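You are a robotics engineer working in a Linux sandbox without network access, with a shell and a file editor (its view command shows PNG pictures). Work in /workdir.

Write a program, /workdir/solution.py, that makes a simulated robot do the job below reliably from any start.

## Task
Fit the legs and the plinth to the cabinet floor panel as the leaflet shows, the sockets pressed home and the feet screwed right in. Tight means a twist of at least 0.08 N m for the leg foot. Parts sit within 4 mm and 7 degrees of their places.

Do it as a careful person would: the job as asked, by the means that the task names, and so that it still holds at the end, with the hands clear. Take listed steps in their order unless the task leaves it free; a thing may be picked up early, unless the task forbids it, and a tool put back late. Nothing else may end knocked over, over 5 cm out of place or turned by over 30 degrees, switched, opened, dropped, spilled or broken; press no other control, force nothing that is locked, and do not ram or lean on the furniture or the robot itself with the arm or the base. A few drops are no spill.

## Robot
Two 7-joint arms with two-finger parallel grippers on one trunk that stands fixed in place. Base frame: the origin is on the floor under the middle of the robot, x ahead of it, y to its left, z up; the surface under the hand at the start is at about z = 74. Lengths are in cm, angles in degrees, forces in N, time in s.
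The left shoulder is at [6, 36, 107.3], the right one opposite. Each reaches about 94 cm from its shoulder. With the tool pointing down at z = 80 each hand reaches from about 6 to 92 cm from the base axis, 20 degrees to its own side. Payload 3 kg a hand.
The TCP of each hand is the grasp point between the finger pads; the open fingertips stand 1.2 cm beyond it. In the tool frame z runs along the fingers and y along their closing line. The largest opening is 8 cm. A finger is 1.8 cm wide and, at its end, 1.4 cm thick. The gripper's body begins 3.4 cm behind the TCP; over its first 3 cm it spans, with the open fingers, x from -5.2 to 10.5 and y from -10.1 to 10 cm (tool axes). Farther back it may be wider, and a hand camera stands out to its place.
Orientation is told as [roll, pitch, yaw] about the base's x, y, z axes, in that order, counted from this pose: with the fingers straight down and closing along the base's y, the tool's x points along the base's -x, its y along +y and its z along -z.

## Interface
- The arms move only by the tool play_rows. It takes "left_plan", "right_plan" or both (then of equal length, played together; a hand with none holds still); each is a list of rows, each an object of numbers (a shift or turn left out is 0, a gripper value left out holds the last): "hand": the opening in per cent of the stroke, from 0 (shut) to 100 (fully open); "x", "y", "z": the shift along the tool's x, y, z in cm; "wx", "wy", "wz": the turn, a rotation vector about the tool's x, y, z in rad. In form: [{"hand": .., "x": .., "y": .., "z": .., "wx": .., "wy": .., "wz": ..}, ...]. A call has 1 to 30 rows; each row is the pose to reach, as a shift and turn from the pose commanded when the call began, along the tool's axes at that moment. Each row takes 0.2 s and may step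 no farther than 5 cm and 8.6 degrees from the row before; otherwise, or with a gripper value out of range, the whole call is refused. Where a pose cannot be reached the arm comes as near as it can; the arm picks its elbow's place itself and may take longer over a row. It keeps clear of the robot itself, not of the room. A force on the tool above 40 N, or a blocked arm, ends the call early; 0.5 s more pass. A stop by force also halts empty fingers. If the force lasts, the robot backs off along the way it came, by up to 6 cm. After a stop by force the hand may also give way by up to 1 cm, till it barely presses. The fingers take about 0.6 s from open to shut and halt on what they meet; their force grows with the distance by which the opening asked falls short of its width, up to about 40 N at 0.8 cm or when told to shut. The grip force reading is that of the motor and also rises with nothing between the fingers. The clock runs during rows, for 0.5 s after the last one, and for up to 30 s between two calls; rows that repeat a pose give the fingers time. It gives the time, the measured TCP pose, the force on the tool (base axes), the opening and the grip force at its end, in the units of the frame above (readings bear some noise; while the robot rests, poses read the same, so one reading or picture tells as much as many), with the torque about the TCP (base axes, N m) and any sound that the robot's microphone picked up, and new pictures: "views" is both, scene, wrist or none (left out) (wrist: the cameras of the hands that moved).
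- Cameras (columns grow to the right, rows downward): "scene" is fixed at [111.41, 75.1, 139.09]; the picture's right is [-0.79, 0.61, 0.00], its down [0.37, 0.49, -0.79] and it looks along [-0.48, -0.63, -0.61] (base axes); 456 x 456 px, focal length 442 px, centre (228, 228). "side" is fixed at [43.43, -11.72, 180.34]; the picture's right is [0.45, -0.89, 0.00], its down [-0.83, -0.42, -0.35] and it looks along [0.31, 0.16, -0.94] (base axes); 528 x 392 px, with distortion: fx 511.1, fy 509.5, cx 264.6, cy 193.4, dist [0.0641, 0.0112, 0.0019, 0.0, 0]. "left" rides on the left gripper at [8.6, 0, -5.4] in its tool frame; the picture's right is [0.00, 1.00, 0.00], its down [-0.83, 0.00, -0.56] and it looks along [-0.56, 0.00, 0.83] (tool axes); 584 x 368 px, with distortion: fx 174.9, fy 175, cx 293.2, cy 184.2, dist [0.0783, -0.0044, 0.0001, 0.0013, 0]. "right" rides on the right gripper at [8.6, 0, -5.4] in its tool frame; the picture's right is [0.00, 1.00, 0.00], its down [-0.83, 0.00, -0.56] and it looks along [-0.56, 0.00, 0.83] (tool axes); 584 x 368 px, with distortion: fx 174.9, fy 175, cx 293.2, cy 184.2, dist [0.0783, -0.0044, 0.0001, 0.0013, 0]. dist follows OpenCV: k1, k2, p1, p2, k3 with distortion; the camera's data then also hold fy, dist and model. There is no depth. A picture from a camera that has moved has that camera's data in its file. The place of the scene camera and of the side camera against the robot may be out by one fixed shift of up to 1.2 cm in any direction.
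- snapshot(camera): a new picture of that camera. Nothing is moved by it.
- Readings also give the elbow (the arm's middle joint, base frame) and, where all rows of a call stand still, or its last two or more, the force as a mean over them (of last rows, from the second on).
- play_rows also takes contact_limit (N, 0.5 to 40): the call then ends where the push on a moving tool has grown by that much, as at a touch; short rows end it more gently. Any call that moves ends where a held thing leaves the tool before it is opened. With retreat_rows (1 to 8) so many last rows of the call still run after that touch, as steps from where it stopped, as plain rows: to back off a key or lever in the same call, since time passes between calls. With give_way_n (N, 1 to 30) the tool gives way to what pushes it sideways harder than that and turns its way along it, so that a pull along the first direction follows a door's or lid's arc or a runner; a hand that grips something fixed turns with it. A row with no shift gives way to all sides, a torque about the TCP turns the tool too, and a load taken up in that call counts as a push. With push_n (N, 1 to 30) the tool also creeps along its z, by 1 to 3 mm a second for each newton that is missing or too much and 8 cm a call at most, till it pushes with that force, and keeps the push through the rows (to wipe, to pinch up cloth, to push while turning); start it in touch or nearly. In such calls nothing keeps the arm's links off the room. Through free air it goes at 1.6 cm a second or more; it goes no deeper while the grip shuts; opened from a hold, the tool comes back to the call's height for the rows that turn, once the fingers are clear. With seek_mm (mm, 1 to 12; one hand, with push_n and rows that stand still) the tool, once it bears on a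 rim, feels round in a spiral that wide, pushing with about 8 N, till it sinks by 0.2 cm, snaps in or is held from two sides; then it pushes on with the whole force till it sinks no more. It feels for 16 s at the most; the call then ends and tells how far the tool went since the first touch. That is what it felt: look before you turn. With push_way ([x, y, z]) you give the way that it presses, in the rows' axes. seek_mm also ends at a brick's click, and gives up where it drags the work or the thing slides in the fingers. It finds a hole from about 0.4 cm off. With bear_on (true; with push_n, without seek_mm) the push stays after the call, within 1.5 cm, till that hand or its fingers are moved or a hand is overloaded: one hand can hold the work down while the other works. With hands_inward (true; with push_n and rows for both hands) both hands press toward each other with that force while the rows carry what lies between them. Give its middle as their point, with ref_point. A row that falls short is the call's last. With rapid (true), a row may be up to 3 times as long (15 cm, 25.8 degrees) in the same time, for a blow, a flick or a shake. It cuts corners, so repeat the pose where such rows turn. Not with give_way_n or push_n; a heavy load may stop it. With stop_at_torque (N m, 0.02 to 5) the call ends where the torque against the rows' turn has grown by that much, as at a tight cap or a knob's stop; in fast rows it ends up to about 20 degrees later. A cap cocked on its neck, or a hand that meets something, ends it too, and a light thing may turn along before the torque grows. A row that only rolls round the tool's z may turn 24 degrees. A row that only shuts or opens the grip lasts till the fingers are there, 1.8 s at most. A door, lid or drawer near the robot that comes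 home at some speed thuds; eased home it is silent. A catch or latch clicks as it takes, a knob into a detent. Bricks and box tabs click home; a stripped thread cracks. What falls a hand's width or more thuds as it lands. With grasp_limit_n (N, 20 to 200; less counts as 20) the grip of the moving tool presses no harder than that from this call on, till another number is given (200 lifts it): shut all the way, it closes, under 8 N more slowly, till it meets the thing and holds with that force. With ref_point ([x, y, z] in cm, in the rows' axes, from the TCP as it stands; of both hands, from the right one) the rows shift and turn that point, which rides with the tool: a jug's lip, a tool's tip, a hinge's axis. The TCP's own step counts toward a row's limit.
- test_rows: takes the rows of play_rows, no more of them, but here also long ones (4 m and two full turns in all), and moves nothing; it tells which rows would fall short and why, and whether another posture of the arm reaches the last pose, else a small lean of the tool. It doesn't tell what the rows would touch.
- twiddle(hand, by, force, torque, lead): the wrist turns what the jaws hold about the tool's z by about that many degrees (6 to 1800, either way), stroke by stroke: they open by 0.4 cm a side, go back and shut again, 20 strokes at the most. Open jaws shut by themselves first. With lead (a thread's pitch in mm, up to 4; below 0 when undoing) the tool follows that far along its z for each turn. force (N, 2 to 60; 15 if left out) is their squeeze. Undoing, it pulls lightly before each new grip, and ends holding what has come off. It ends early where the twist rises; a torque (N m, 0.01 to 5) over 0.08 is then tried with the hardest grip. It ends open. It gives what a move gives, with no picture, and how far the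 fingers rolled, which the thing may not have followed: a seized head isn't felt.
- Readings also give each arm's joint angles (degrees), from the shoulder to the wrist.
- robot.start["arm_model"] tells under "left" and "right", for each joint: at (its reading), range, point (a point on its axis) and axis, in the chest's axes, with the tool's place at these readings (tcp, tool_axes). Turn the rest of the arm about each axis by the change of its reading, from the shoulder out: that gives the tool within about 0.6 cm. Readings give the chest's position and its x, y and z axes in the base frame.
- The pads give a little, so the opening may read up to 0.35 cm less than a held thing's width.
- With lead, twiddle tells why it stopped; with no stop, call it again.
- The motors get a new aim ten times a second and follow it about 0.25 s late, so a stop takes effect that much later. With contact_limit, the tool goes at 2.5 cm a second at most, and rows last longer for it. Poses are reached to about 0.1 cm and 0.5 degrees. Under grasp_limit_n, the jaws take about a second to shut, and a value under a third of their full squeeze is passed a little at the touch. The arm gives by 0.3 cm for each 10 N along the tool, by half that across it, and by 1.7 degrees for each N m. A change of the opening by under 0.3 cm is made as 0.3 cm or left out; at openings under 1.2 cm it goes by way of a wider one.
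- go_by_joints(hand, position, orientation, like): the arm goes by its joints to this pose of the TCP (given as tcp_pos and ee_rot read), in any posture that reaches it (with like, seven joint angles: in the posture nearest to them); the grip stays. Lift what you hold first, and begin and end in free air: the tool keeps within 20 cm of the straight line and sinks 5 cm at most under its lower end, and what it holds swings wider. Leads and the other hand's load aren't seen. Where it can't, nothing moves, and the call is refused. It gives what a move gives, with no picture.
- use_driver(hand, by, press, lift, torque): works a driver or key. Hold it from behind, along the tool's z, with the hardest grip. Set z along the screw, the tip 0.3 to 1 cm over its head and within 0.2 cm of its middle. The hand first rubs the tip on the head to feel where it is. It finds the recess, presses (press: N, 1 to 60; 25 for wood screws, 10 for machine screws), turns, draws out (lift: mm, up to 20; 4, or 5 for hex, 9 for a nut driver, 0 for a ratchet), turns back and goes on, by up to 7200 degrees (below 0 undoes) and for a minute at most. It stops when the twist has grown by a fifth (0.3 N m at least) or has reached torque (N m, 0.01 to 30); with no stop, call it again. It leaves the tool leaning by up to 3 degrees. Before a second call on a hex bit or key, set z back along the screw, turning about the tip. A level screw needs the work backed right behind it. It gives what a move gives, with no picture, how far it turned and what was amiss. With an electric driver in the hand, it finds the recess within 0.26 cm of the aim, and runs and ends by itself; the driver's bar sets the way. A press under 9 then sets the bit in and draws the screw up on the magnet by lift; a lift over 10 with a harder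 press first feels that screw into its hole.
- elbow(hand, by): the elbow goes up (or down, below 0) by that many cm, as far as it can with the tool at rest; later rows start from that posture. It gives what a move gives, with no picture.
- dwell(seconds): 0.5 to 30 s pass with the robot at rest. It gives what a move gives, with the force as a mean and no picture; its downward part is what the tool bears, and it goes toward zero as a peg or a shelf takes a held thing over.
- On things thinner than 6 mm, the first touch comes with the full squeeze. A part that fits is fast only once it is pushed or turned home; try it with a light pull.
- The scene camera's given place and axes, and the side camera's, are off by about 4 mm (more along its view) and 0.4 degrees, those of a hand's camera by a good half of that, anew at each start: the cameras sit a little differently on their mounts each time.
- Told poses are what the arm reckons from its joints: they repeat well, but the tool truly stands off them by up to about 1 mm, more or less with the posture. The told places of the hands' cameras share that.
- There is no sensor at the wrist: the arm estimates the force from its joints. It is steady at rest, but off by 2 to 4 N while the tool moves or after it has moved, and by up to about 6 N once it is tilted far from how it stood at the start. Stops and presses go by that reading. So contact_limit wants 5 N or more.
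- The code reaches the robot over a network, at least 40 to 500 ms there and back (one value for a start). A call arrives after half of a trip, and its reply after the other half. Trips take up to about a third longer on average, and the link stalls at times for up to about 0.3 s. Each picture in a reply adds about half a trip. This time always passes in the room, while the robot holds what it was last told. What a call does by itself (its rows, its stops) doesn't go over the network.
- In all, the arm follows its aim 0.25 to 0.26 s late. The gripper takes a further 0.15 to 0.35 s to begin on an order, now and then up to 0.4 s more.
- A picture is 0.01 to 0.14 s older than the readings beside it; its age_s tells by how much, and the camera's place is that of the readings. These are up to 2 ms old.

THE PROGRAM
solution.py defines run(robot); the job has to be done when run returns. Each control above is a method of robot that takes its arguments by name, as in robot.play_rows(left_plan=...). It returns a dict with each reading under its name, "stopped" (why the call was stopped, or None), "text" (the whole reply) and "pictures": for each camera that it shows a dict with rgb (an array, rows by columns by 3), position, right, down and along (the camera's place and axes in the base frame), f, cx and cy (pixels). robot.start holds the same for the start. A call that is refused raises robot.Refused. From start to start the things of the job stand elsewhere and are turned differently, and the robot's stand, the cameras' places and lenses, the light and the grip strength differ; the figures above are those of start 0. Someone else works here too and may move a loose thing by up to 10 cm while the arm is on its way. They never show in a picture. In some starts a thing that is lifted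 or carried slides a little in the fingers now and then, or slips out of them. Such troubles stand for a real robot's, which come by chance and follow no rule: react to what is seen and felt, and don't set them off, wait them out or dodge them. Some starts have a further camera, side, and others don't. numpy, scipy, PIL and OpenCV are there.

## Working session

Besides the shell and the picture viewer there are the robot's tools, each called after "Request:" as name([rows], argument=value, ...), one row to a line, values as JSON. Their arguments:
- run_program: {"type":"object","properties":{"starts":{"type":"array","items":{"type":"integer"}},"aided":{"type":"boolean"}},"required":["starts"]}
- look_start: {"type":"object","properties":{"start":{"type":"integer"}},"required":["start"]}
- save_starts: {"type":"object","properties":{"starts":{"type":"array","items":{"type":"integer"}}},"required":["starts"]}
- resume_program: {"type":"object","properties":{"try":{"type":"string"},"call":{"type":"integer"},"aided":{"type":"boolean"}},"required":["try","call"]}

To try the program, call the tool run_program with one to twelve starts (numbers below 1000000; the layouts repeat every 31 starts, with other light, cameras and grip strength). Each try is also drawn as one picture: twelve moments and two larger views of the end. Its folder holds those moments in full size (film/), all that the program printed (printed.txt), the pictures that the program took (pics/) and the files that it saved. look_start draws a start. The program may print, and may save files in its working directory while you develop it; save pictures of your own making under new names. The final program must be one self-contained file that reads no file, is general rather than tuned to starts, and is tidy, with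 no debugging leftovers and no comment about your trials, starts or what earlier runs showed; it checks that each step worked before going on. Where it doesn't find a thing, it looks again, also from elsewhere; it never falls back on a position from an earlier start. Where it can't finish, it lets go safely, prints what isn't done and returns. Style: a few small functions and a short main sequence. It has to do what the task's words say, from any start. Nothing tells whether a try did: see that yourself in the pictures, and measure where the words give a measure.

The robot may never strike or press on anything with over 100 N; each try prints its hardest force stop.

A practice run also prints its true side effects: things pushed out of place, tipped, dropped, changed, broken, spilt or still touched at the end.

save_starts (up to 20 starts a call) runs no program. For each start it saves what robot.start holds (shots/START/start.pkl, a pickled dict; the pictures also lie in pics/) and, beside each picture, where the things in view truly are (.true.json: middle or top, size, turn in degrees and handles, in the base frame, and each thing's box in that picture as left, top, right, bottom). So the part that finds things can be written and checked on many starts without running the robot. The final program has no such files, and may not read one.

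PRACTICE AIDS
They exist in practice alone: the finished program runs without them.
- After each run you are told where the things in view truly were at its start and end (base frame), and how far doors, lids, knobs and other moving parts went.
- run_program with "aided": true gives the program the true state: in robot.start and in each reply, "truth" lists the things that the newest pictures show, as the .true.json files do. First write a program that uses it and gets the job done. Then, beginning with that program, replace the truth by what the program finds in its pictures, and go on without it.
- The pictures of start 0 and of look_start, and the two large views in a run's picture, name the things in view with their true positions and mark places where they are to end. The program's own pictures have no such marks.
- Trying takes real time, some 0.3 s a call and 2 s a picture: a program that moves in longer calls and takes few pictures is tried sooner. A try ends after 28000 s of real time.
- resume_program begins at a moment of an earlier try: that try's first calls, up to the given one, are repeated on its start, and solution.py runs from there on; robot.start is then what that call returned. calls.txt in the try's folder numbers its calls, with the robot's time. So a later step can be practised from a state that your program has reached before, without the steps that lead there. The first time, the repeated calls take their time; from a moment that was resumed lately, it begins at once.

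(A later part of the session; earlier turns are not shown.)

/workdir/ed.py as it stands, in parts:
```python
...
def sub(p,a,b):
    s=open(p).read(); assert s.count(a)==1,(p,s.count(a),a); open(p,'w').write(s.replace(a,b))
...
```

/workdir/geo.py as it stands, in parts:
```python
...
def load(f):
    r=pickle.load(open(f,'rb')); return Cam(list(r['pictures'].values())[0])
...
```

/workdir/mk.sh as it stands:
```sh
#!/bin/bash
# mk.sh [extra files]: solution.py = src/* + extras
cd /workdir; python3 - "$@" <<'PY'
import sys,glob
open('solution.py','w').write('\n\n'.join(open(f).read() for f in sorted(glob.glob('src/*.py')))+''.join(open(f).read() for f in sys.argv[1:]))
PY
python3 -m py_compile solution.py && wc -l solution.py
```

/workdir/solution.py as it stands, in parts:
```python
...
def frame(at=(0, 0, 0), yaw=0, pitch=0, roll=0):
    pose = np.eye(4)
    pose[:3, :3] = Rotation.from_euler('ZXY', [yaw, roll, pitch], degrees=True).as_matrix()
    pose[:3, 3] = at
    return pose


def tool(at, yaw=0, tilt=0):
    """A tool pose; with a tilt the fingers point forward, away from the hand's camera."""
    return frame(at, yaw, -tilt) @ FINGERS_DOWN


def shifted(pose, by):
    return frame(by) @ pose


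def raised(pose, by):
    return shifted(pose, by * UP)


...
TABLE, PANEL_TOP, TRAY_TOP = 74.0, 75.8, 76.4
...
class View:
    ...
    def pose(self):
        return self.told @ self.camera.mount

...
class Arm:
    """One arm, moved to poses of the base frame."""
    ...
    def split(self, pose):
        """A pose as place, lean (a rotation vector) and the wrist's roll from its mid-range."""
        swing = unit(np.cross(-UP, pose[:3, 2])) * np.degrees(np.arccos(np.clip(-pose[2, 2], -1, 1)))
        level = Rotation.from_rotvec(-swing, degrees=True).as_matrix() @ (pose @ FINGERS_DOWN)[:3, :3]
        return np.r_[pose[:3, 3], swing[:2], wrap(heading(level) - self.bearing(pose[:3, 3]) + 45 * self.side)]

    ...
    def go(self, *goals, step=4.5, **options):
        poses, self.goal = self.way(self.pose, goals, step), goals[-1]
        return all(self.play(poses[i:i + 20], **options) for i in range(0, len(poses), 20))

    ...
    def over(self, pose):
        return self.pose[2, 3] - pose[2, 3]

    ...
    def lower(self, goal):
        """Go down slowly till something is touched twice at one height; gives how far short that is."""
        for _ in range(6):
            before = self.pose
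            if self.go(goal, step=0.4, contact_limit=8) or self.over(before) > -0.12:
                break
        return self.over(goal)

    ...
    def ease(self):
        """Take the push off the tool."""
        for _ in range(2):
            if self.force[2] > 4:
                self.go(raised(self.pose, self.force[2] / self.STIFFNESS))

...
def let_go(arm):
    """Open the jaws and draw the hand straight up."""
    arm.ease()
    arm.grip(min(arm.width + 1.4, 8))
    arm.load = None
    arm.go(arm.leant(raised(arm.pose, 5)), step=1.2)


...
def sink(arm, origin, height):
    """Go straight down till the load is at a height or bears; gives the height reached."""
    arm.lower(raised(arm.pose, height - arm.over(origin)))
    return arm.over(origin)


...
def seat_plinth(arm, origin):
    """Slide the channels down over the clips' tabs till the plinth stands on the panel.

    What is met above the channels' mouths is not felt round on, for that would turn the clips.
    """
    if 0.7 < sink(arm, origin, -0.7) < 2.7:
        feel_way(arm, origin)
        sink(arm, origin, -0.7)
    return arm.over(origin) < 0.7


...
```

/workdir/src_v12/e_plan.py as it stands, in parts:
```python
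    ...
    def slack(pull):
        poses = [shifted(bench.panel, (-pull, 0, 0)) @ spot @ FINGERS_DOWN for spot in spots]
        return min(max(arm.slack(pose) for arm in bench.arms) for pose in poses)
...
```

View /workdir/o.png

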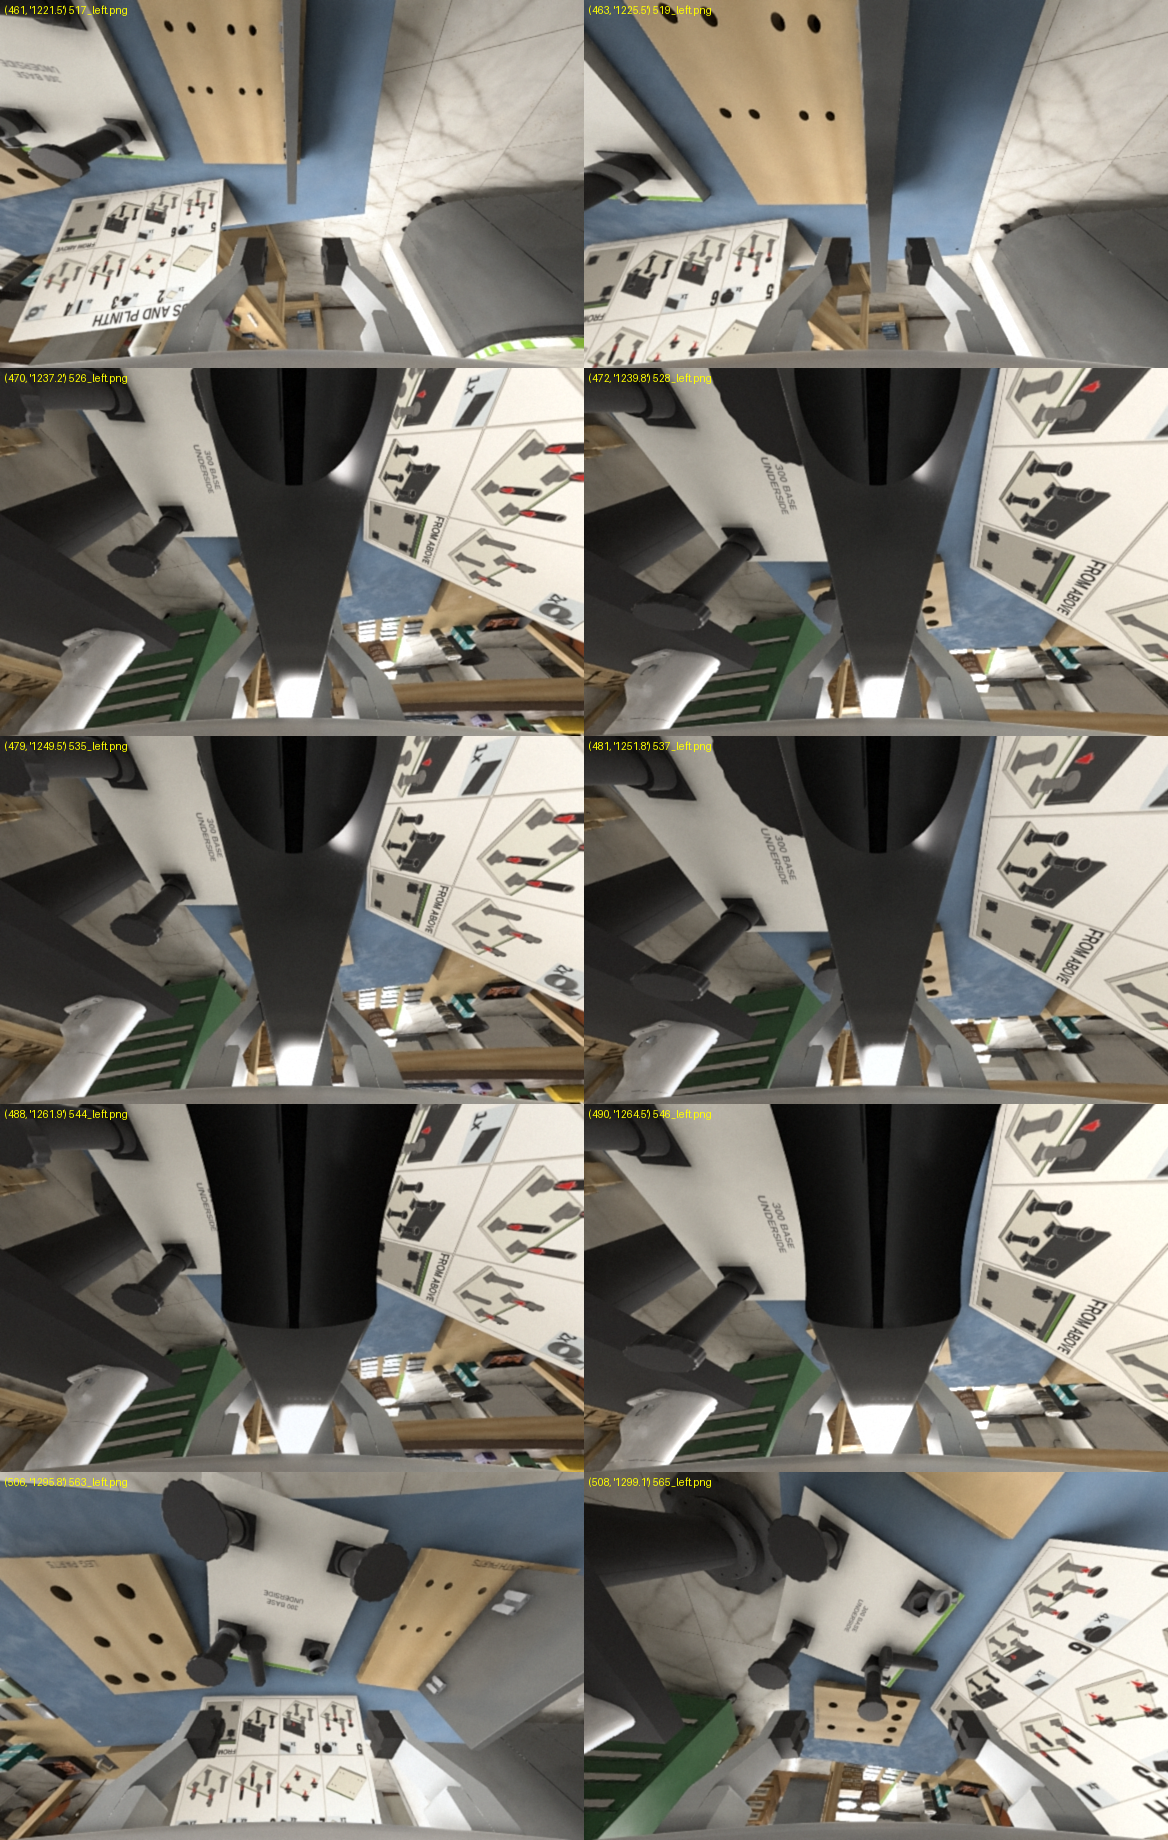

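```bash
cd /workdir && cat > xq.py <<'EOF'


def run(robot):
    np.set_printoptions(precision=2, suppress=True, linewidth=200)
    arm, eye = Arm(robot, 'left'), Arm(robot, 'right')
    eye.go(tool((56, -20, 112), 30), tool((62, -16, 104), 40))
    def show(tag):
        seen = {}
        for cam in ('scene', 'right'):
            t = robot.snapshot(camera=cam)['truth']
            for x in (t['things'] if isinstance(t, dict) else t):
                if x['centre'][0] > 66 and 'socket' not in x['name']:
                    seen[x['name'][-5:], tuple(x['centre'])] = x['yaw'], x['tilt']
        print(tag, arm.pose[:3, 3], np.array(arm.reply['left_ee_rot']), 'F', arm.force, arm.width, '\n  ', seen)
    show('start')
    top = arm.pose
    for down in (1, 2, 3, 3.4):
        arm.lower(raised(top, -down)); show(f'down {down}')
    arm.lower(raised(top, -8.7)); show('sunk')
EOF
./mk.sh xq.py; sed -n '/^def grasps/,/^def /p;/^def seat_rater/,/^def next/p' src/e_plan.py
```

```text
1715 solution.py
def grasps(kind):
    """The ways to hold a part for fitting: tool poses in its frame, each with what speaks against it."""
    spec = KINDS[kind]
    yaws = {'clip': (90, -90), 'plinth': (90, -90), 'socket': range(0, 360, 30)}.get(kind, range(0, 360, 15))
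    spots = {'clip': [(0.86, 0)], 'plinth': [(0, 0), (0, 2), (0, 4)]}.get(kind, [(0, 0)])
    backs = {'socket': (0, 0.4, 0.8), 'foot': (0, 0.4, 0.8), 'clip': (0, 0.3)}.get(kind, [0])
    for tilt in sorted({sign * tilt for tilt in spec.tilts for sign in (1, -1)}):
        height = spec.tips + 1.2 * np.cos(np.radians(tilt)) + 0.9 * abs(np.sin(np.radians(tilt)))
        for yaw, (x, y), back in itertools.product(yaws, spots, backs):
            on_corners = kind == 'socket' and yaw % 60 > 0
            yield tool((x, y, height), yaw, tilt) @ frame(-back * UP), y / 3 + on_corners + 4 * back


def pinches(part):
def seat_rater(bench, arm, kind, leg, *gone):
    """A function that gives, for a grasp, the cost and the turn of the best way onto a leg."""
    spec = KINDS[kind]
    below = [part for part in bench.parts if part.leg == leg and kind != 'plinth']
    rate = rater(bench, arm, spec.grip[1], spec.entry - spec.release + spec.hover, [*below, *gone])
    seats = {turn: bench.panel @ seat(kind, leg, spec.release) @ frame(yaw=turn) for turn in range(0, 360, spec.period)}
    known = {}

    def cost(pose):
        key = pose.round(2).tobytes()
        return known[key] if key in known else known.setdefault(key, rate(pose))
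    return lambda grasp: min((cost(at @ grasp), turn) for turn, at in seats.items())


def direct_move(bench, kind, leg, sources, *gone):
    """The easiest way for one arm to bring one of the sources to a leg."""
    moves, options = [Move(np.inf, None, None, None, leg)], list(grasps(kind))
    for arm in bench.arms:
        at_seat = seat_rater(bench, arm, kind, leg, *gone)
        for part in sources:
            below = [other for other in bench.parts if other.leg == part.leg and other.leg is not None]
            rate, pose = rater(bench, arm, KINDS[kind].grip[1], HOVER, [part, *below, *gone]), bench.where(part)
            costs = ((grasp, cost + rate(pose @ grasp)) for grasp, cost in options)
            moves += [Move(cost + at_seat(grasp)[0], arm, part, grasp, leg) for grasp, cost in costs if cost < np.inf]
    return min(moves, key=lambda move: move.cost)


def next_move(bench, kind):
```

Request:
resume_program(try="runs/068_start639", call=473, aided=true)

```text
start 639: the program ran to its end; ended at 1252 s after 18 calls; force stops 0; side effects: ul plinth is still touched; ul tube2 does not stay where it was left; ul foot2 does not stay where it was left; ul clip1 does not stay where it was left; picture: runs/069_start639/film.png
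truly, at the start (base frame, cm): cabinet floor panel middle [74.0, 9.2, 74.9], turned -101.0 degrees; leg tube middle [83.2, -11.3, 80.2], turned -86.0 degrees; leg tube middle [83.6, -17.3, 80.2], turned -86.0 degrees; leg tube middle [84.1, -23.2, 80.2], turned -86.0 degrees; leg tube middle [84.5, -29.2, 80.2], turned -86.0 degrees; plinth clip middle [82.2, 42.1, 77.1], turned -100.0 degrees; plinth clip middle [80.7, 33.2, 77.1], turned -100.0 degrees; plinth middle [76.2, 50.4, 83.6], turned -10.0 degrees; leg socket middle [65.6, 45.0, 77.1], turned -100.0 degrees; leg foot middle [65.0, -16.6, 76.1], turned -86.0 degrees; leg socket middle [64.1, 36.2, 77.1], turned -100.0 degrees; leg foot middle [65.8, -26.6, 76.1], turned -86.0 degrees; leg socket middle [73.5, 43.6, 77.1], turned -100.0 degrees; leg foot middle [74.0, -16.0, 76.1], turned -86.0 degrees; leg socket middle [72.0, 34.8, 77.1], turned -100.0 degrees; leg foot middle [74.6, -35.7, 75.8], turned -138.0 degrees
truly, at the end (base frame, cm): cabinet floor panel middle [67.4, 9.5, 74.9], turned -104.0 degrees; leg tube middle [60.1, 20.3, 82.0], turned -105.0 degrees; leg tube middle [56.0, 3.2, 82.0], turned -46.0 degrees; leg tube middle [72.9, -0.9, 82.1], turned -104.0 degrees; leg tube middle [77.0, 16.1, 82.1], turned 16.0 degrees; plinth clip middle [77.7, 16.0, 79.3], turned -102.0 degrees; plinth clip middle [73.6, -1.1, 79.3], turned -102.0 degrees; plinth middle [78.7, 6.7, 86.8], turned -103.0 degrees; leg socket middle [76.8, 16.2, 76.5], turned -104.0 degrees; leg foot middle [77.3, 16.1, 87.4], turned -53.0 degrees; leg socket middle [55.9, 3.2, 76.6], turned -104.0 degrees; leg foot middle [60.1, 20.3, 87.4], turned -56.0 degrees; leg socket middle [72.6, -0.9, 76.6], turned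 76.0 degrees; leg foot middle [73.2, -1.0, 87.4], turned -101.0 degrees; leg socket middle [60.1, 20.3, 76.6], turned -104.0 degrees; leg foot middle [56.1, 3.2, 87.4], turned -7.0 degrees
.2, 82.0)): (14.0, 0), (' clip', (77.7, 16.1, 79.1)): (-102.0, 0), (' clip', (73.5, -1.0, 79.1)): (-102.0, 0), ('linth', (78.6, 6.7, 89.9)): (-104.0, 0), (' foot', (76.8, 16.3, 87.4)): (-55.0, 0), (' foot', (72.6, -0.9, 87.4)): (-103.0, 0)}
down 1 [79.05  6.77 93.73] [  -0.1   -4.8 -103.5] F [ 0.4 -0.2 -5.7] 1.6 
   {('panel', (67.4, 9.5, 74.9)): (-104.0, 0), (' tube', (72.6, -0.9, 82.0)): (-106.0, 0), (' tube', (76.8, 16.2, 82.0)): (14.0, 0), (' clip', (77.7, 16.1, 79.1)): (-102.0, 0), (' clip', (73.5, -1.0, 79.1)): (-102.0, 0), ('linth', (78.5, 6.7, 88.9)): (-104.0, 0), (' foot', (76.8, 16.3, 87.4)): (-55.0, 0), (' foot', (72.6, -0.9, 87.4)): (-103.0, 0)}
down 2 [79.13  6.82 92.73] [  -0.2   -4.8 -103.5] F [ 2.8 -0.2 -4.1] 1.6 
   {('panel', (67.4, 9.5, 74.9)): (-104.0, 0), (' tube', (72.6, -0.9, 82.0)): (-106.0, 0), (' tube', (76.8, 16.2, 82.0)): (14.0, 0), (' clip', (77.7, 16.1, 79.1)): (-102.0, 0), (' clip', (73.5, -1.0, 79.1)): (-102.0, 0), ('linth', (78.6, 6.8, 88.0)): (-104.0, 0), (' foot', (76.8, 16.3, 87.4)): (-55.0, 0), (' foot', (72.6, -0.9, 87.4)): (-103.0, 0)}
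down 3 [79.17  6.73 91.77] [  -0.1   -4.8 -103.5] F [ 0.7 -1.4 -4.6] 1.6 
   {('panel', (67.4, 9.5, 74.9)): (-104.0, 0), (' tube', (72.6, -0.9, 82.0)): (-106.0, 0), (' tube', (76.8, 16.2, 82.0)): (14.0, 0), (' clip', (77.7, 16.1, 79.2)): (-102.0, 3), (' clip', (73.5, -1.1, 79.2)): (-102.0, 3), ('linth', (78.6, 6.7, 87.0)): (-104.0, 0), (' foot', (76.8, 16.3, 87.4)): (-55.0, 0), (' foot', (72.6, -0.9, 87.4)): (-103.0, 0), (' foot', (72.7, -0.9, 87.4)): (-103.0, 0)}
down 3.4 [79.15  6.73 91.54] [   0.2   -5.  -103.5] F [ 1.8 -1.6 -0.9] 1.6 
   {('panel', (67.4, 9.5, 74.9)): (-104.0, 0), (' tube', (72.9, -0.9, 82.1)): (-104.0, 3), (' tube', (77.0, 16.1, 82.0)): (16.0, 3), (' clip', (77.7, 16.0, 79.3)): (-102.0, 9), (' clip', (73.6, -1.1, 79.3)): (-102.0, 10), ('linth', (78.7, 6.7, 86.8)): (-103.0, 0), (' foot', (77.2, 16.0, 87.4)): (-53.0, 3), (' foot', (73.1, -1.0, 87.4)): (-101.0, 3), (' foot', (73.2, -1.0, 87.4)): (-101.0, 3)}
sunk [79.17  6.74 91.51] [   0.3   -5.  -103.4] F [ 1.8 -0.7 -1.3] 1.6 
   {('panel', (67.4, 9.5, 74.9)): (-104.0, 0), (' tube', (72.9, -0.9, 82.1)): (-104.0, 3), (' tube', (77.0, 16.1, 82.1)): (16.0, 3), (' clip', (77.7, 16.0, 79.3)): (-102.0, 10), (' clip', (73.6, -1.1, 79.3)): (-102.0, 10), ('linth', (78.7, 6.7, 86.7)): (-103.0, 0), (' foot', (77.3, 16.1, 87.4)): (-53.0, 3), (' foot', (73.2, -1.0, 87.4)): (-101.0, 3), ('linth', (78.7, 6.7, 86.8)): (-103.0, 0)}
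```

```bash
cd /workdir && cp clean_067.py solution.py
```

```text
(no output)
```

```bash
cd /workdir && cmp solution.py clean_067.py; grep -n "off\[" devlog.py | head; for r in runs/04[4-7]* runs/05[23]* runs/060*; do awk '/next_move plinth/{f=1} f' $r/log.txt | grep -E " sink " | head -1 | sed -E 's/ +/ /g' | cut -c1-120 | sed "s|^|${r:5} |"; done; grep -n "SAFE_LEVEL =\|^HOVER\|SAFE_LEVEL," src/*.py | head -3
```

```text
044_start500 1355s #476 sink h-0.07 off[0.01 0.05]
044_start503 1275s #454 sink h-0.22 off[ 0.02 -0.07]
044_start506 1270s #459 sink h-0.01 off[ 0.02 -0.03]
044_start507 1232s #467 sink h0.01 off[0.02 0. ]
044_start508 1224s #457 sink h-0.05 off[0.06 0.03]
044_start509 1159s #458 sink h-0.08 off[-0.05 -0.03]
045_start510 1294s #505 sink h-0.17 off[-0. -0.01]
045_start511 1263s #455 sink h-0.05 off[-0.03 -0.02]
045_start512 1153s #451 sink h-0.16 off[0.04 0.01]
045_start513 1290s #480 sink h-0.10 off[0.01 0. ]
045_start514 1388s #516 sink h-0.11 off[-0.02 0.07]
045_start515 1196s #461 sink h-0.13 off[-0.01 -0.07]
046_start516 1373s #490 sink h-0.10 off[0.11 0. ]
046_start517 1279s #466 sink h0.02 off[ 0.01 -0.02]
046_start518 1170s #444 sink h-0.03 off[0.08 0.02]
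046_start519 1425s #476 sink h-0.13 off[0.12 0.02]
046_start520 1168s #463 sink h-0.16 off[ 0.07 -0.02]
046_start521 1286s #447 sink h-0.09 off[ 0.02 -0. ]
047_start522 1314s #507 sink h-0.01 off[0.11 0.02]
047_start523 1247s #484 sink h-0.15 off[0.03 0.01]
047_start524 1304s #456 sink h-0.13 off[ 0. -0.07]
047_start525 1192s #450 sink h-0.07 off[0.03 0.03]
047_start527 1149s #449 sink h0.01 off[ 0.11 -0. ]
052_start507 1204s #465 sink h-0.06 off[0.04 0.02]
052_start514 1255s #468 sink h-0.12 off[0.05 0.03]
052_start526 1259s #445 sink h3.74 off[0.03 0. ]
052_start528 1242s #486 sink h-0.07 off[0.12 0.04]
052_start529 1175s #471 sink h-0.18 off[0.05 0.02]
052_start530 1192s #463 sink h0.07 off[-0.02 -0.02]
053_start321 1259s #493 sink h0.13 off[0.07 0.01]
053_start330 1650s #598 sink h-0.17 off[ 0.06 -0.01]
053_start507 1208s #461 sink h-0.07 off[0.01 0. ]
053_start513 1269s #471 sink h-0.17 off[-0.04 0.04]
053_start514 1429s #557 sink h-0.11 off[ 0.03 -0.04]
053_start525 1178s #449 sink h0.01 off[0.06 0.08]
060_start700 1288s #470 sink h-0.04 off[ 0.03 -0.01]
060_start701 1248s #476 sink h-0.13 off[ 0.01 -0.03]
060_start702 1217s #466 sink h-0.09 off[ 0.02 -0.05]
060_start703 1222s #465 sink h-0.08 off[0.06 0.03]
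060_start704 2069s #762 sink h-0.17 off[0.05 0. ]
060_start705 1393s #511 sink h-0.03 off[-0.01 -0.06]
src/a_geometry.py:125:SAFE_LEVEL = 91.0  # no part stands higher
src/e_plan.py:3:HOVER = 6  # height over a grip from which the hand takes a look
```

```bash
cd /workdir && python3 - <<'EOF'
from ed import *
sub(f,'''    What is met above the channels' mouths is not felt round on, for that would turn the clips.
    """
''','''    Its lower edge passes a little ahead of the tabs, and closes up to them before the channels get there.
    What is met above the channels' mouths is not felt round on, for that would turn the clips.
    """
    arm.go(shifted(arm.pose, 0.5 * (origin @ arm.held)[:3, 0]))
    sink(arm, origin, 3.1)
    arm.go(raised(origin, arm.over(origin)), step=0.2)
''')
EOF
sed -n '/^def rater/,/^def /p' src/e_plan.py
cat > xq.py <<'EOF'


def run(robot):
    np.set_printoptions(precision=2, suppress=True, linewidth=200)
    arm = Arm(robot, 'left')
    def show(tag):
        t = robot.snapshot(camera='scene')['truth']
        seen = [(x['name'][-4:], x['centre'], x['yaw'], x['tilt']) for x in (t['things'] if isinstance(t, dict) else t)
                if x['centre'][0] > 66 and x['name'][-4:] in ('inth', 'anel', 'foot')]
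        print(tag, arm.pose[:3, 3], 'F', arm.force, seen)
    base = raised(arm.pose, -7)
    arm.held = inv(base) @ frame((79.0, 6.6, PANEL_TOP), -14)
    ahead = frame(yaw=-14)[:3, 0]
    for extra in EXTRAS:
        origin = shifted(base, extra * ahead)
        arm.go(raised(origin, 7)); arm.lower(raised(origin, 4.6))
        ok = seat_plinth(arm, origin)
        show(f'error {extra - 0.25:+.2f}: {ok} h {arm.over(origin):.2f} slack {arm.slack(origin):.1f}')
        if extra != EXTRAS[-1]:
            arm.ease(); arm.go(raised(arm.pose, 7 - arm.over(origin)), step=0.8)
    let_go(arm)


EXTRAS = (0, 0.25, 0.45, -0.15)
EOF
./mk.sh xq.py
```

```text
def rater(bench, arm, width, rise, without):
    """A function that tells how awkward a pose of the hand is: inf if out of reach or obstructed."""
    points, near, far = hand_points(width + ROOM), bench.heights(0.3, *without), bench.heights(1.8, *without)

    def rate(pose):
        bulk = arm.bulk(pose, points)
        if pose[2, 2] > -np.cos(np.radians(55)) or bench.clearance(near, bulk) < 0.05:
            return np.inf
        slack, roll = min(arm.slack(pose), arm.slack(raised(pose, rise))), arm.split(pose)[5]
        if slack < 0.1 or abs(roll) > 161:
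            return np.inf
        strain = max(1.5 - slack, 0) + max(abs(roll) - 145, 0) / 10 + 5 * (lean(pose) > 33 and abs(roll) > 90)
        failed = sum(norm((pose - bad)[:2, 3]) < 5 and angle_between(pose, bad) < 25 for bad in arm.mishaps)
        return ((lean(pose) / 20) ** 2 + ((roll - 45 * arm.side) / 150) ** 2 + strain + 3 * failed
                + (bench.clearance(far, bulk) < 0))
    return rate


def seat_rater(bench, arm, kind, leg, *gone):
1724 solution.py
```

Request:
resume_program(try="runs/068_start639", call=473, aided=true)

```text
start 639: the program ran to its end; ended at 1293 s after 37 calls; force stops 0; side effects: none; picture: runs/070_start639/film.png
truly, at the start (base frame, cm): cabinet floor panel middle [74.0, 9.2, 74.9], turned -101.0 degrees; leg tube middle [83.2, -11.3, 80.2], turned -86.0 degrees; leg tube middle [83.6, -17.3, 80.2], turned -86.0 degrees; leg tube middle [84.1, -23.2, 80.2], turned -86.0 degrees; leg tube middle [84.5, -29.2, 80.2], turned -86.0 degrees; plinth clip middle [82.2, 42.1, 77.1], turned -100.0 degrees; plinth clip middle [80.7, 33.2, 77.1], turned -100.0 degrees; plinth middle [76.2, 50.4, 83.6], turned -10.0 degrees; leg socket middle [65.6, 45.0, 77.1], turned -100.0 degrees; leg foot middle [65.0, -16.6, 76.1], turned -86.0 degrees; leg socket middle [64.1, 36.2, 77.1], turned -100.0 degrees; leg foot middle [65.8, -26.6, 76.1], turned -86.0 degrees; leg socket middle [73.5, 43.6, 77.1], turned -100.0 degrees; leg foot middle [74.0, -16.0, 76.1], turned -86.0 degrees; leg socket middle [72.0, 34.8, 77.1], turned -100.0 degrees; leg foot middle [74.6, -35.7, 75.8], turned -138.0 degrees
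truly, at the end (base frame, cm): cabinet floor panel middle [67.3, 9.5, 74.9], turned -104.0 degrees; leg tube middle [60.0, 20.4, 82.0], turned -105.0 degrees; leg tube middle [55.9, 3.2, 82.0], turned -46.0 degrees; leg tube middle [72.5, -0.8, 82.0], turned -104.0 degrees; leg tube middle [76.6, 16.3, 82.0], turned 16.0 degrees; plinth clip middle [77.4, 16.1, 79.1], turned -104.0 degrees; plinth clip middle [73.3, -1.0, 79.1], turned -104.0 degrees; plinth middle [78.7, 6.8, 83.0], turned -104.0 degrees; leg socket middle [76.7, 16.3, 76.6], turned -104.0 degrees; leg foot middle [76.6, 16.3, 87.4], turned -53.0 degrees; leg socket middle [55.8, 3.2, 76.6], turned -104.0 degrees; leg foot middle [60.0, 20.4, 87.4], turned -56.0 degrees; leg socket middle [72.5, -0.8, 76.6], turned 76.0 degrees; leg foot middle [72.4, -0.8, 87.4], turned -101.0 degrees; leg socket middle [60.0, 20.4, 76.6], turned -104.0 degrees; leg foot middle [56.0, 3.2, 87.4], turned -7.0 degrees
error -0.25: True h 0.06 slack 2.1 [79.22  6.77 87.81] F [ 2.9 -1.3 -2.5] [('anel', [67.4, 9.5, 74.9], -104.0, 0), ('inth', [78.7, 6.7, 83.1], -104.0, 0), ('foot', [76.7, 16.3, 87.4], -53.0, 1), ('foot', [72.5, -0.8, 87.4], -101.0, 0)]
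error +0.00: True h 0.09 slack 1.9 [79.39  6.72 87.84] F [-0.1 -0.5 -1.8] [('anel', [67.4, 9.5, 74.9], -104.0, 0), ('inth', [78.9, 6.7, 83.1], -103.0, 0), ('foot', [76.7, 16.3, 87.4], -53.0, 0), ('foot', [72.5, -0.9, 87.4], -101.0, 0)]
error +0.20: True h 0.07 slack 1.7 [79.55  6.66 87.82] F [ 0.6 -0.9 -0.3] [('anel', [67.4, 9.5, 74.9], -104.0, 0), ('inth', [79.0, 6.6, 83.1], -104.0, 0), ('foot', [76.8, 16.3, 87.4], -53.0, 0), ('foot', [72.5, -0.9, 87.4], -101.0, 0)]
error -0.40: True h 0.06 slack 2.3 [79.13  6.82 87.81] F [ 3.5 -2.7 -1.7] [('anel', [67.3, 9.5, 74.9], -104.0, 0), ('inth', [78.6, 6.8, 83.1], -104.0, 0), ('foot', [76.6, 16.3, 87.4], -53.0, 0), ('foot', [72.4, -0.8, 87.4], -101.0, 0)]
```

```bash
cd /workdir && cp clean_067.py solution.py; cat $(ls -d runs/07*_start639 | tail -1)/printed.txt
```

```text
error -0.25: True h 0.06 slack 2.1 [79.22  6.77 87.81] F [ 2.9 -1.3 -2.5] [('anel', [67.4, 9.5, 74.9], -104.0, 0), ('inth', [78.7, 6.7, 83.1], -104.0, 0), ('foot', [76.7, 16.3, 87.4], -53.0, 1), ('foot', [72.5, -0.8, 87.4], -101.0, 0)]
error +0.00: True h 0.09 slack 1.9 [79.39  6.72 87.84] F [-0.1 -0.5 -1.8] [('anel', [67.4, 9.5, 74.9], -104.0, 0), ('inth', [78.9, 6.7, 83.1], -103.0, 0), ('foot', [76.7, 16.3, 87.4], -53.0, 0), ('foot', [72.5, -0.9, 87.4], -101.0, 0)]
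error +0.20: True h 0.07 slack 1.7 [79.55  6.66 87.82] F [ 0.6 -0.9 -0.3] [('anel', [67.4, 9.5, 74.9], -104.0, 0), ('inth', [79.0, 6.6, 83.1], -104.0, 0), ('foot', [76.8, 16.3, 87.4], -53.0, 0), ('foot', [72.5, -0.9, 87.4], -101.0, 0)]
error -0.40: True h 0.06 slack 2.3 [79.13  6.82 87.81] F [ 3.5 -2.7 -1.7] [('anel', [67.3, 9.5, 74.9], -104.0, 0), ('inth', [78.6, 6.8, 83.1], -104.0, 0), ('foot', [76.6, 16.3, 87.4], -53.0, 0), ('foot', [72.4, -0.8, 87.4], -101.0, 0)]
```

```bash
cd /workdir && ./mk.sh && diff clean_067.py solution.py; cp solution.py clean_071.py; awk 'length>120' solution.py | wc -l
```

```text
1700 solution.py
1557a1558
>     Its lower edge passes a little ahead of the tabs, and closes up to them before the channels get there.
1559a1561,1563
>     arm.go(shifted(arm.pose, 0.5 * (origin @ arm.held)[:3, 0]))
>     sink(arm, origin, 3.1)
>     arm.go(raised(origin, arm.over(origin)), step=0.2)
0
```

Request:
run_program(starts=[642,643,644,645,646,647])

```text
start 642: the program ran to its end; ended at 1298 s after 521 calls; force stops 0; side effects: none; picture: runs/071_start642/film.png
truly, at the start (base frame, cm): cabinet floor panel middle [72.7, 11.9, 74.9], turned -90.0 degrees; leg tube middle [82.2, -11.5, 80.2], turned -81.0 degrees; leg tube middle [83.1, -17.4, 80.2], turned -81.0 degrees; leg tube middle [84.0, -23.3, 80.2], turned -81.0 degrees; leg tube middle [85.0, -29.2, 80.2], turned -81.0 degrees; plinth clip middle [76.7, 42.2, 77.1], turned -89.0 degrees; plinth clip middle [76.8, 33.2, 77.1], turned -89.0 degrees; plinth middle [69.2, 49.2, 83.6], turned 1.0 degrees; leg socket middle [59.8, 42.0, 77.1], turned -89.0 degrees; leg foot middle [64.5, -18.2, 76.1], turned -81.0 degrees; leg socket middle [59.9,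 33.0, 77.1], turned -89.0 degrees; leg foot middle [66.1, -28.1, 76.1], turned -81.0 degrees; leg socket middle [67.8, 42.1, 77.1], turned -89.0 degrees; leg foot middle [73.4, -16.9, 76.1], turned -81.0 degrees; leg socket middle [67.9, 33.1, 77.1], turned -89.0 degrees; leg foot middle [75.0, -26.7, 76.1], turned -81.0 degrees
truly, at the end (base frame, cm): cabinet floor panel middle [68.6, 12.5, 74.9], turned -89.0 degrees; leg tube middle [59.1, 3.4, 82.0], turned -91.0 degrees; leg tube middle [58.7, 21.1, 82.0], turned -91.0 degrees; leg tube middle [75.9, 21.4, 82.0], turned -91.0 degrees; leg tube middle [76.2, 3.9, 82.0], turned -91.0 degrees; plinth clip middle [76.8, 21.5, 79.1], turned -88.0 degrees; plinth clip middle [77.1, 3.9, 79.1], turned -89.0 degrees; plinth middle [80.4, 12.7, 83.0], turned -89.0 degrees; leg socket middle [75.9, 21.4, 76.5], turned -89.0 degrees; leg foot middle [75.9, 21.4, 87.4], turned -50.0 degrees; leg socket middle [59.1, 3.4, 76.6], turned -89.0 degrees; leg foot middle [59.0, 3.4, 87.4], turned -53.0 degrees; leg socket middle [76.3, 3.8, 76.6], turned 91.0 degrees; leg foot middle [76.2, 3.9, 87.4], turned -67.0 degrees; leg socket middle [58.7, 21.1, 76.5], turned -89.0 degrees; leg foot middle [58.7, 21.1, 87.4], turned -41.0 degrees
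The legs and the plinth are fitted.

start 643: the program ran to its end; ended at 1383 s after 498 calls; force stops 0; side effects: none; picture: runs/071_start643/film.png
truly, at the start (base frame, cm): cabinet floor panel middle [73.8, 8.2, 74.9], turned -90.0 degrees; leg tube middle [84.3, -13.7, 80.2], turned -96.0 degrees; leg tube middle [83.6, -19.7, 80.2], turned -96.0 degrees; leg tube middle [83.0, -25.6, 80.2], turned -96.0 degrees; leg tube middle [82.3, -31.6, 80.2], turned -96.0 degrees; plinth clip middle [81.2, 37.6, 77.1], turned -98.0 degrees; plinth clip middle [79.9, 28.7, 77.1], turned -98.0 degrees; plinth middle [74.9, 45.7, 83.6], turned -8.0 degrees; leg socket middle [64.5, 40.0, 77.1], turned -98.0 degrees; leg foot middle [65.5, -15.6, 76.1], turned -96.0 degrees; leg socket middle [63.2, 31.1, 77.1], turned -98.0 degrees; leg foot middle [64.2, -35.1, 75.8], turned -58.0 degrees; leg socket middle [72.4, 38.9, 77.1], turned -98.0 degrees; leg foot middle [74.4, -16.6, 76.1], turned -96.0 degrees; leg socket middle [71.1, 30.0, 77.1], turned -98.0 degrees; leg foot middle [73.3, -26.5, 76.1], turned -96.0 degrees
truly, at the end (base frame, cm): cabinet floor panel middle [67.9, 8.7, 74.9], turned -89.0 degrees; leg tube middle [58.4, -0.3, 82.0], turned -91.0 degrees; leg tube middle [58.0, 17.3, 82.0], turned -91.0 degrees; leg tube middle [75.6, 0.0, 82.0], turned -91.0 degrees; leg tube middle [75.2, 17.6, 82.0], turned -91.0 degrees; plinth clip middle [76.1, 17.7, 79.1], turned -87.0 degrees; plinth clip middle [76.4, 0.0, 79.1], turned -89.0 degrees; plinth middle [79.7, 9.0, 83.0], turned -89.0 degrees; leg socket middle [75.2, 17.6, 76.5], turned -89.0 degrees; leg foot middle [75.2, 17.6, 87.4], turned -69.0 degrees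; leg socket middle [58.4, -0.3, 76.6], turned -89.0 degrees; leg foot middle [58.4, -0.3, 87.4], turned -97.0 degrees; leg socket middle [75.6, 0.0, 76.6], turned 91.0 degrees; leg foot middle [75.6, 0.0, 87.4], turned -85.0 degrees; leg socket middle [58.0, 17.3, 76.6], turned -89.0 degrees; leg foot middle [58.0, 17.3, 87.4], turned -54.0 degrees
The legs and the plinth are fitted.

start 644: the program ran to its end; ended at 1470 s after 568 calls; force stops 0; side effects: none; picture: runs/071_start644/film.png
truly, at the start (base frame, cm): cabinet floor panel middle [72.7, 14.1, 74.9], turned -88.0 degrees; leg tube middle [82.7, -6.1, 80.2], turned -89.0 degrees; leg tube middle [82.8, -12.1, 80.2], turned -89.0 degrees; leg tube middle [82.8, -18.1, 80.2], turned -89.0 degrees; leg tube middle [82.9, -24.1, 80.2], turned -89.0 degrees; plinth clip middle [81.8, 45.3, 77.1], turned -106.0 degrees; plinth clip middle [79.4, 36.7, 77.1], turned -106.0 degrees; plinth middle [76.6, 54.1, 83.6], turned -16.0 degrees; leg socket middle [65.5, 49.9, 77.1], turned -106.0 degrees; leg foot middle [64.2, -10.3, 76.1], turned -89.0 degrees; leg socket middle [63.1, 41.2, 77.1], turned -106.0 degrees; leg foot middle [64.4, -20.3, 76.1], turned -89.0 degrees; leg socket middle [73.2, 47.7, 77.1], turned -106.0 degrees; leg foot middle [73.2, -10.2, 76.1], turned -89.0 degrees; leg socket middle [70.8, 39.1, 77.1], turned -106.0 degrees; leg foot middle [75.7, -29.5, 75.7], turned 54.0 degrees
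truly, at the end (base frame, cm): cabinet floor panel middle [68.8, 14.6, 74.9], turned -88.0 degrees; leg tube middle [59.3, 5.5, 82.0], turned -90.0 degrees; leg tube middle [58.8, 23.1, 82.0], turned -90.0 degrees; leg tube middle [76.5, 6.0, 82.0], turned -89.0 degrees; leg tube middle [76.0, 23.6, 82.0], turned -90.0 degrees; plinth clip middle [76.8, 23.6, 79.1], turned -89.0 degrees; plinth clip middle [77.3, 6.0, 79.1], turned -89.0 degrees; plinth middle [80.5, 14.8, 83.1], turned -88.0 degrees; leg socket middle [76.0, 23.6, 76.5], turned -88.0 degrees; leg foot middle [76.0, 23.6, 87.4], turned -46.0 degrees; leg socket middle [59.4, 5.5, 76.6], turned -88.0 degrees; leg foot middle [76.5, 6.0, 87.4], turned -72.0 degrees; leg socket middle [76.6, 6.0, 76.5], turned 92.0 degrees; leg foot middle [58.8, 23.1, 87.4], turned -61.0 degrees; leg socket middle [58.8, 23.1, 76.6], turned -88.0 degrees; leg foot middle [59.3, 5.5, 87.4], turned 82.0 degrees
Trouble: the jaws did not close on a foot as they should.
The legs and the plinth are fitted.

start 645: the program ran to its end; ended at 439 s after 207 calls; force stops 0; side effects: none; picture: runs/071_start645/film.png
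truly, at the start (base frame, cm): cabinet floor panel middle [69.4, 17.5, 74.9], turned -90.0 degrees; leg tube middle [85.6, -2.1, 80.2], turned -91.0 degrees; leg tube middle [85.5, -8.1, 80.2], turned -91.0 degrees; leg tube middle [85.4, -14.1, 80.2], turned -91.0 degrees; leg tube middle [85.3, -20.1, 80.2], turned -91.0 degrees; plinth clip middle [76.9, 50.2, 77.1], turned -88.0 degrees; plinth clip middle [77.2, 41.2, 77.1], turned -88.0 degrees; plinth middle [69.2, 57.0, 83.6], turned 2.0 degrees; leg socket middle [60.0, 49.5, 77.1], turned -88.0 degrees; leg foot middle [67.1, -5.7, 76.1], turned -91.0 degrees; leg socket middle [60.4, 40.5, 77.1], turned -88.0 degrees; leg foot middle [66.9, -15.7, 76.1], turned -91.0 degrees; leg socket middle [68.0, 49.8, 77.1], turned -88.0 degrees; leg foot middle [76.1, -5.9, 76.1], turned -91.0 degrees; leg socket middle [68.4, 40.8, 77.1], turned -88.0 degrees; leg foot middle [75.9, -15.9, 76.1], turned -91.0 degrees
truly, at the end (base frame, cm): cabinet floor panel middle [68.8, 16.8, 74.9], turned -92.0 degrees; leg tube middle [85.6, -2.1, 80.2], turned -91.0 degrees; leg tube middle [85.5, -8.1, 80.2], turned -91.0 degrees; leg tube middle [85.4, -14.1, 80.2], turned -91.0 degrees; leg tube middle [85.3, -20.1, 80.2], turned -91.0 degrees; plinth clip middle [76.9, 50.2, 77.1], turned -88.0 degrees; plinth clip middle [77.2, 41.2, 77.1], turned -88.0 degrees; plinth middle [69.2, 57.0, 83.6], turned 2.0 degrees; leg socket middle [76.5, 25.4, 76.5], turned -92.0 degrees; leg foot middle [67.1, -5.7, 76.1], turned -91.0 degrees; leg socket middle [58.8, 8.3, 76.6], turned -92.0 degrees; leg foot middle [66.9, -15.7, 76.1], turned -91.0 degrees; leg socket middle [75.2, 11.7, 77.6], turned 88.0 degrees; leg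 foot middle [76.1, -5.9, 76.1], turned -91.0 degrees; leg socket middle [59.3, 25.9, 76.6], turned -92.0 degrees; leg foot middle [75.9, -15.9, 76.1], turned -91.0 degrees
Trouble: a socket has slipped out of the jaws.
Stopping: a socket does not snap home.
Not done: 1 x socket, 4 x tube, 2 x clip, 4 x foot, 1 x plinth.

start 646: the program ran to its end; ended at 1365 s after 533 calls; force stops 0; side effects: none; picture: runs/071_start646/film.png
truly, at the start (base frame, cm): cabinet floor panel middle [72.6, 19.0, 74.9], turned -91.0 degrees; leg tube middle [84.2, -0.8, 80.2], turned -92.0 degrees; leg tube middle [84.0, -6.8, 80.2], turned -92.0 degrees; leg tube middle [83.7, -12.8, 80.2], turned -92.0 degrees; leg tube middle [83.5, -18.8, 80.2], turned -92.0 degrees; plinth clip middle [79.0, 49.0, 77.1], turned -101.0 degrees; plinth clip middle [77.3, 40.2, 77.1], turned -101.0 degrees; plinth middle [73.2, 57.4, 83.6], turned -11.0 degrees; leg socket middle [62.5, 52.3, 77.1], turned -101.0 degrees; leg foot middle [65.6, -4.0, 76.1], turned -92.0 degrees; leg socket middle [60.7, 43.5, 77.1], turned -101.0 degrees; leg foot middle [65.2, -14.0, 76.1], turned -92.0 degrees; leg socket middle [70.3, 50.7, 77.1], turned -101.0 degrees; leg foot middle [74.6, -4.4, 76.1], turned -92.0 degrees; leg socket middle [68.6, 41.9, 77.1], turned -101.0 degrees; leg foot middle [74.2, -14.4, 76.1], turned -92.0 degrees
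truly, at the end (base frame, cm): cabinet floor panel middle [70.9, 19.7, 74.9], turned -93.0 degrees; leg tube middle [60.8, 11.3, 82.0], turned -95.0 degrees; leg tube middle [61.6, 28.9, 82.0], turned -95.0 degrees; leg tube middle [78.0, 10.5, 82.0], turned -95.0 degrees; leg tube middle [78.8, 28.1, 82.0], turned -95.0 degrees; plinth clip middle [79.7, 28.1, 79.1], turned -92.0 degrees; plinth clip middle [78.9, 10.5, 79.1], turned -92.0 degrees; plinth middle [82.8, 19.1, 83.0], turned -93.0 degrees; leg socket middle [78.8, 28.1, 76.5], turned -93.0 degrees; leg foot middle [78.0, 10.5, 87.4], turned -82.0 degrees; leg socket middle [60.8, 11.3, 76.6], turned -93.0 degrees; leg foot middle [78.8, 28.1, 87.4], turned -64.0 degrees; leg socket middle [78.0, 10.5, 76.6], turned 87.0 degrees; leg foot middle [61.6, 28.9, 87.4], turned -85.0 degrees; leg socket middle [61.6, 28.9, 76.6], turned -93.0 degrees; leg foot middle [60.8, 11.3, 87.4], turned -67.0 degrees
The legs and the plinth are fitted.

start 647: the program ran to its end; ended at 1943 s after 861 calls; force stops 0; side effects: none; picture: runs/071_start647/film.png
truly, at the start (base frame, cm): cabinet floor panel middle [71.1, 7.0, 74.9], turned -89.0 degrees; leg tube middle [84.5, -11.3, 80.2], turned -89.0 degrees; leg tube middle [84.6, -17.3, 80.2], turned -89.0 degrees; leg tube middle [84.6, -23.3, 80.2], turned -89.0 degrees; leg tube middle [84.7, -29.3, 80.2], turned -89.0 degrees; plinth clip middle [81.9, 37.4, 77.1], turned -92.0 degrees; plinth clip middle [81.6, 28.4, 77.1], turned -92.0 degrees; plinth middle [74.7, 44.7, 83.6], turned -2.0 degrees; leg socket middle [65.0, 38.0, 77.1], turned -92.0 degrees; leg foot middle [66.1, -15.5, 76.1], turned -89.0 degrees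; leg socket middle [64.7, 29.0, 77.1], turned -92.0 degrees; leg foot middle [66.2, -25.5, 76.1], turned -89.0 degrees; leg socket middle [73.0, 37.7, 77.1], turned -92.0 degrees; leg foot middle [75.1, -15.4, 76.1], turned -89.0 degrees; leg socket middle [72.7, 28.7, 77.1], turned -92.0 degrees; leg foot middle [75.2, -25.4, 76.1], turned -89.0 degrees
truly, at the end (base frame, cm): cabinet floor panel middle [65.8, 5.9, 74.9], turned -73.0 degrees; leg tube middle [59.1, -5.4, 82.0], turned -74.0 degrees; leg tube middle [54.0, 11.5, 82.0], turned -136.0 degrees; leg tube middle [75.5, -0.5, 82.0], turned -73.0 degrees; leg tube middle [70.5, 16.4, 82.0], turned -73.0 degrees; plinth clip middle [71.3, 16.6, 79.1], turned -74.0 degrees; plinth clip middle [76.3, -0.3, 79.1], turned -74.0 degrees; plinth middle [77.1, 9.2, 83.1], turned -73.0 degrees; leg socket middle [70.5, 16.4, 76.6], turned -73.0 degrees; leg foot middle [70.5, 16.4, 87.4], turned -100.0 degrees; leg socket middle [59.1, -5.4, 76.6], turned -73.0 degrees; leg foot middle [59.1, -5.4, 87.4], turned -75.0 degrees; leg socket middle [75.5, -0.5, 76.6], turned 107.0 degrees; leg foot middle [75.5, -0.5, 87.4], turned -102.0 degrees; leg socket middle [54.0, 11.5, 76.6], turned -73.0 degrees; leg foot middle [54.0, 11.5, 87.4], turned -58.0 degrees
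Trouble: a tube did not go into its place.
Trouble: a clip lay badly.
The legs and the plinth are fitted.
```

```bash
cd /workdir && cmp solution.py clean_071.py
cat > sheet.py <<'EOF'
"""sheet.py run first last [cols scale]: the program's pictures between two calls"""
import glob,json,sys
from PIL import Image, ImageDraw
run,a,b=sys.argv[1],int(sys.argv[2]),int(sys.argv[3]); cols=int(sys.argv[4]) if len(sys.argv)>4 else 3; sc=float(sys.argv[5]) if len(sys.argv)>5 else .75
calls=[l.split() for l in open(f'runs/{run}/calls.txt')]
snaps=[(int(c[0]),c[1]) for c in calls if c[3]=='snapshot']
fs=[f for f in sorted(glob.glob(f'runs/{run}/pics/*.png'),key=lambda f:int(f.split('/')[-1].split('_')[0])) if not f.split('/')[-1].startswith('000')]
sel=[(s,f) for s,f in zip(snaps,fs) if a<=s[0]<=b]; w,h=int(584*sc),int(368*sc)
W=Image.new('RGB',(w*cols,h*((len(sel)+cols-1)//cols)))
for i,(s,f) in enumerate(sel):
    im=Image.open(f).convert('RGB').resize((w,h)); ImageDraw.Draw(im).text((4,4),f'{s} {f.split("/")[-1]}',fill=(255,0,0)); W.paste(im,(w*(i%cols),h*(i//cols)))
    print(s,f.split('/')[-1],json.load(open(f[:-3]+'json'))['position'])
W.save('o.png')
EOF
awk '{printf "%s%s", substr($4,1,1), (NR%50==0?"\n":"")}' runs/071_start645/calls.txt; echo; sed -n '168,207p' runs/071_start645/calls.txt | sed 's/ s play_rows//' | tr '\n' ';'; python3 sheet.py 071_start645 160 207 2 1
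```

```text
pgpspspspspsppgpspspspsppgpspspspsppgpspspspsppgpp
spspppppsppppppppspspspppppsppppppppspspspppppsppp
pppppspspsppppppspppppppspppgpspspsppspspspspsppgp
spspspsppgppspspspsppspsppppppsppppppppppppppppppp
ppppppg
168 305.1;169 305.1 s snapshot;170 324.3;171 325.8;172 325.9 s snapshot;173 328.1;174 328.2 s snapshot;175 329.3;176 332.2;177 333.0;178 334.8;179 336.5;180 337.5;181 337.6 s snapshot;182 339.4;183 341.3;184 342.5;185 345.0;186 345.8;187 346.6;188 363.4;189 365.9;190 366.7;191 367.4;192 384.5;193 387.1;194 387.8;195 388.6;196 405.5;197 408.1;198 408.9;199 409.6;200 426.4;201 427.3;202 428.7;203 430.2;204 431.4;205 432.9;206 437.5;207 439.1 s go_by_joints;(163, '295.0') 194_left.png [76.57, 0.07, 90.89]
(165, '298.6') 197_left.png [68.06, 8.78, 91.04]
(167, '301.8') 199_left.png [76.59, 17.27, 91.0]
(169, '305.1') 201_left.png [85.05, 9.49, 90.94]
(172, '325.9') 205_left.png [68.0, 8.83, 98.3]
(174, '328.2') 207_left.png [68.27, 8.85, 89.15]
(181, '337.6') 214_left.png [67.84, 8.74, 90.42]
```

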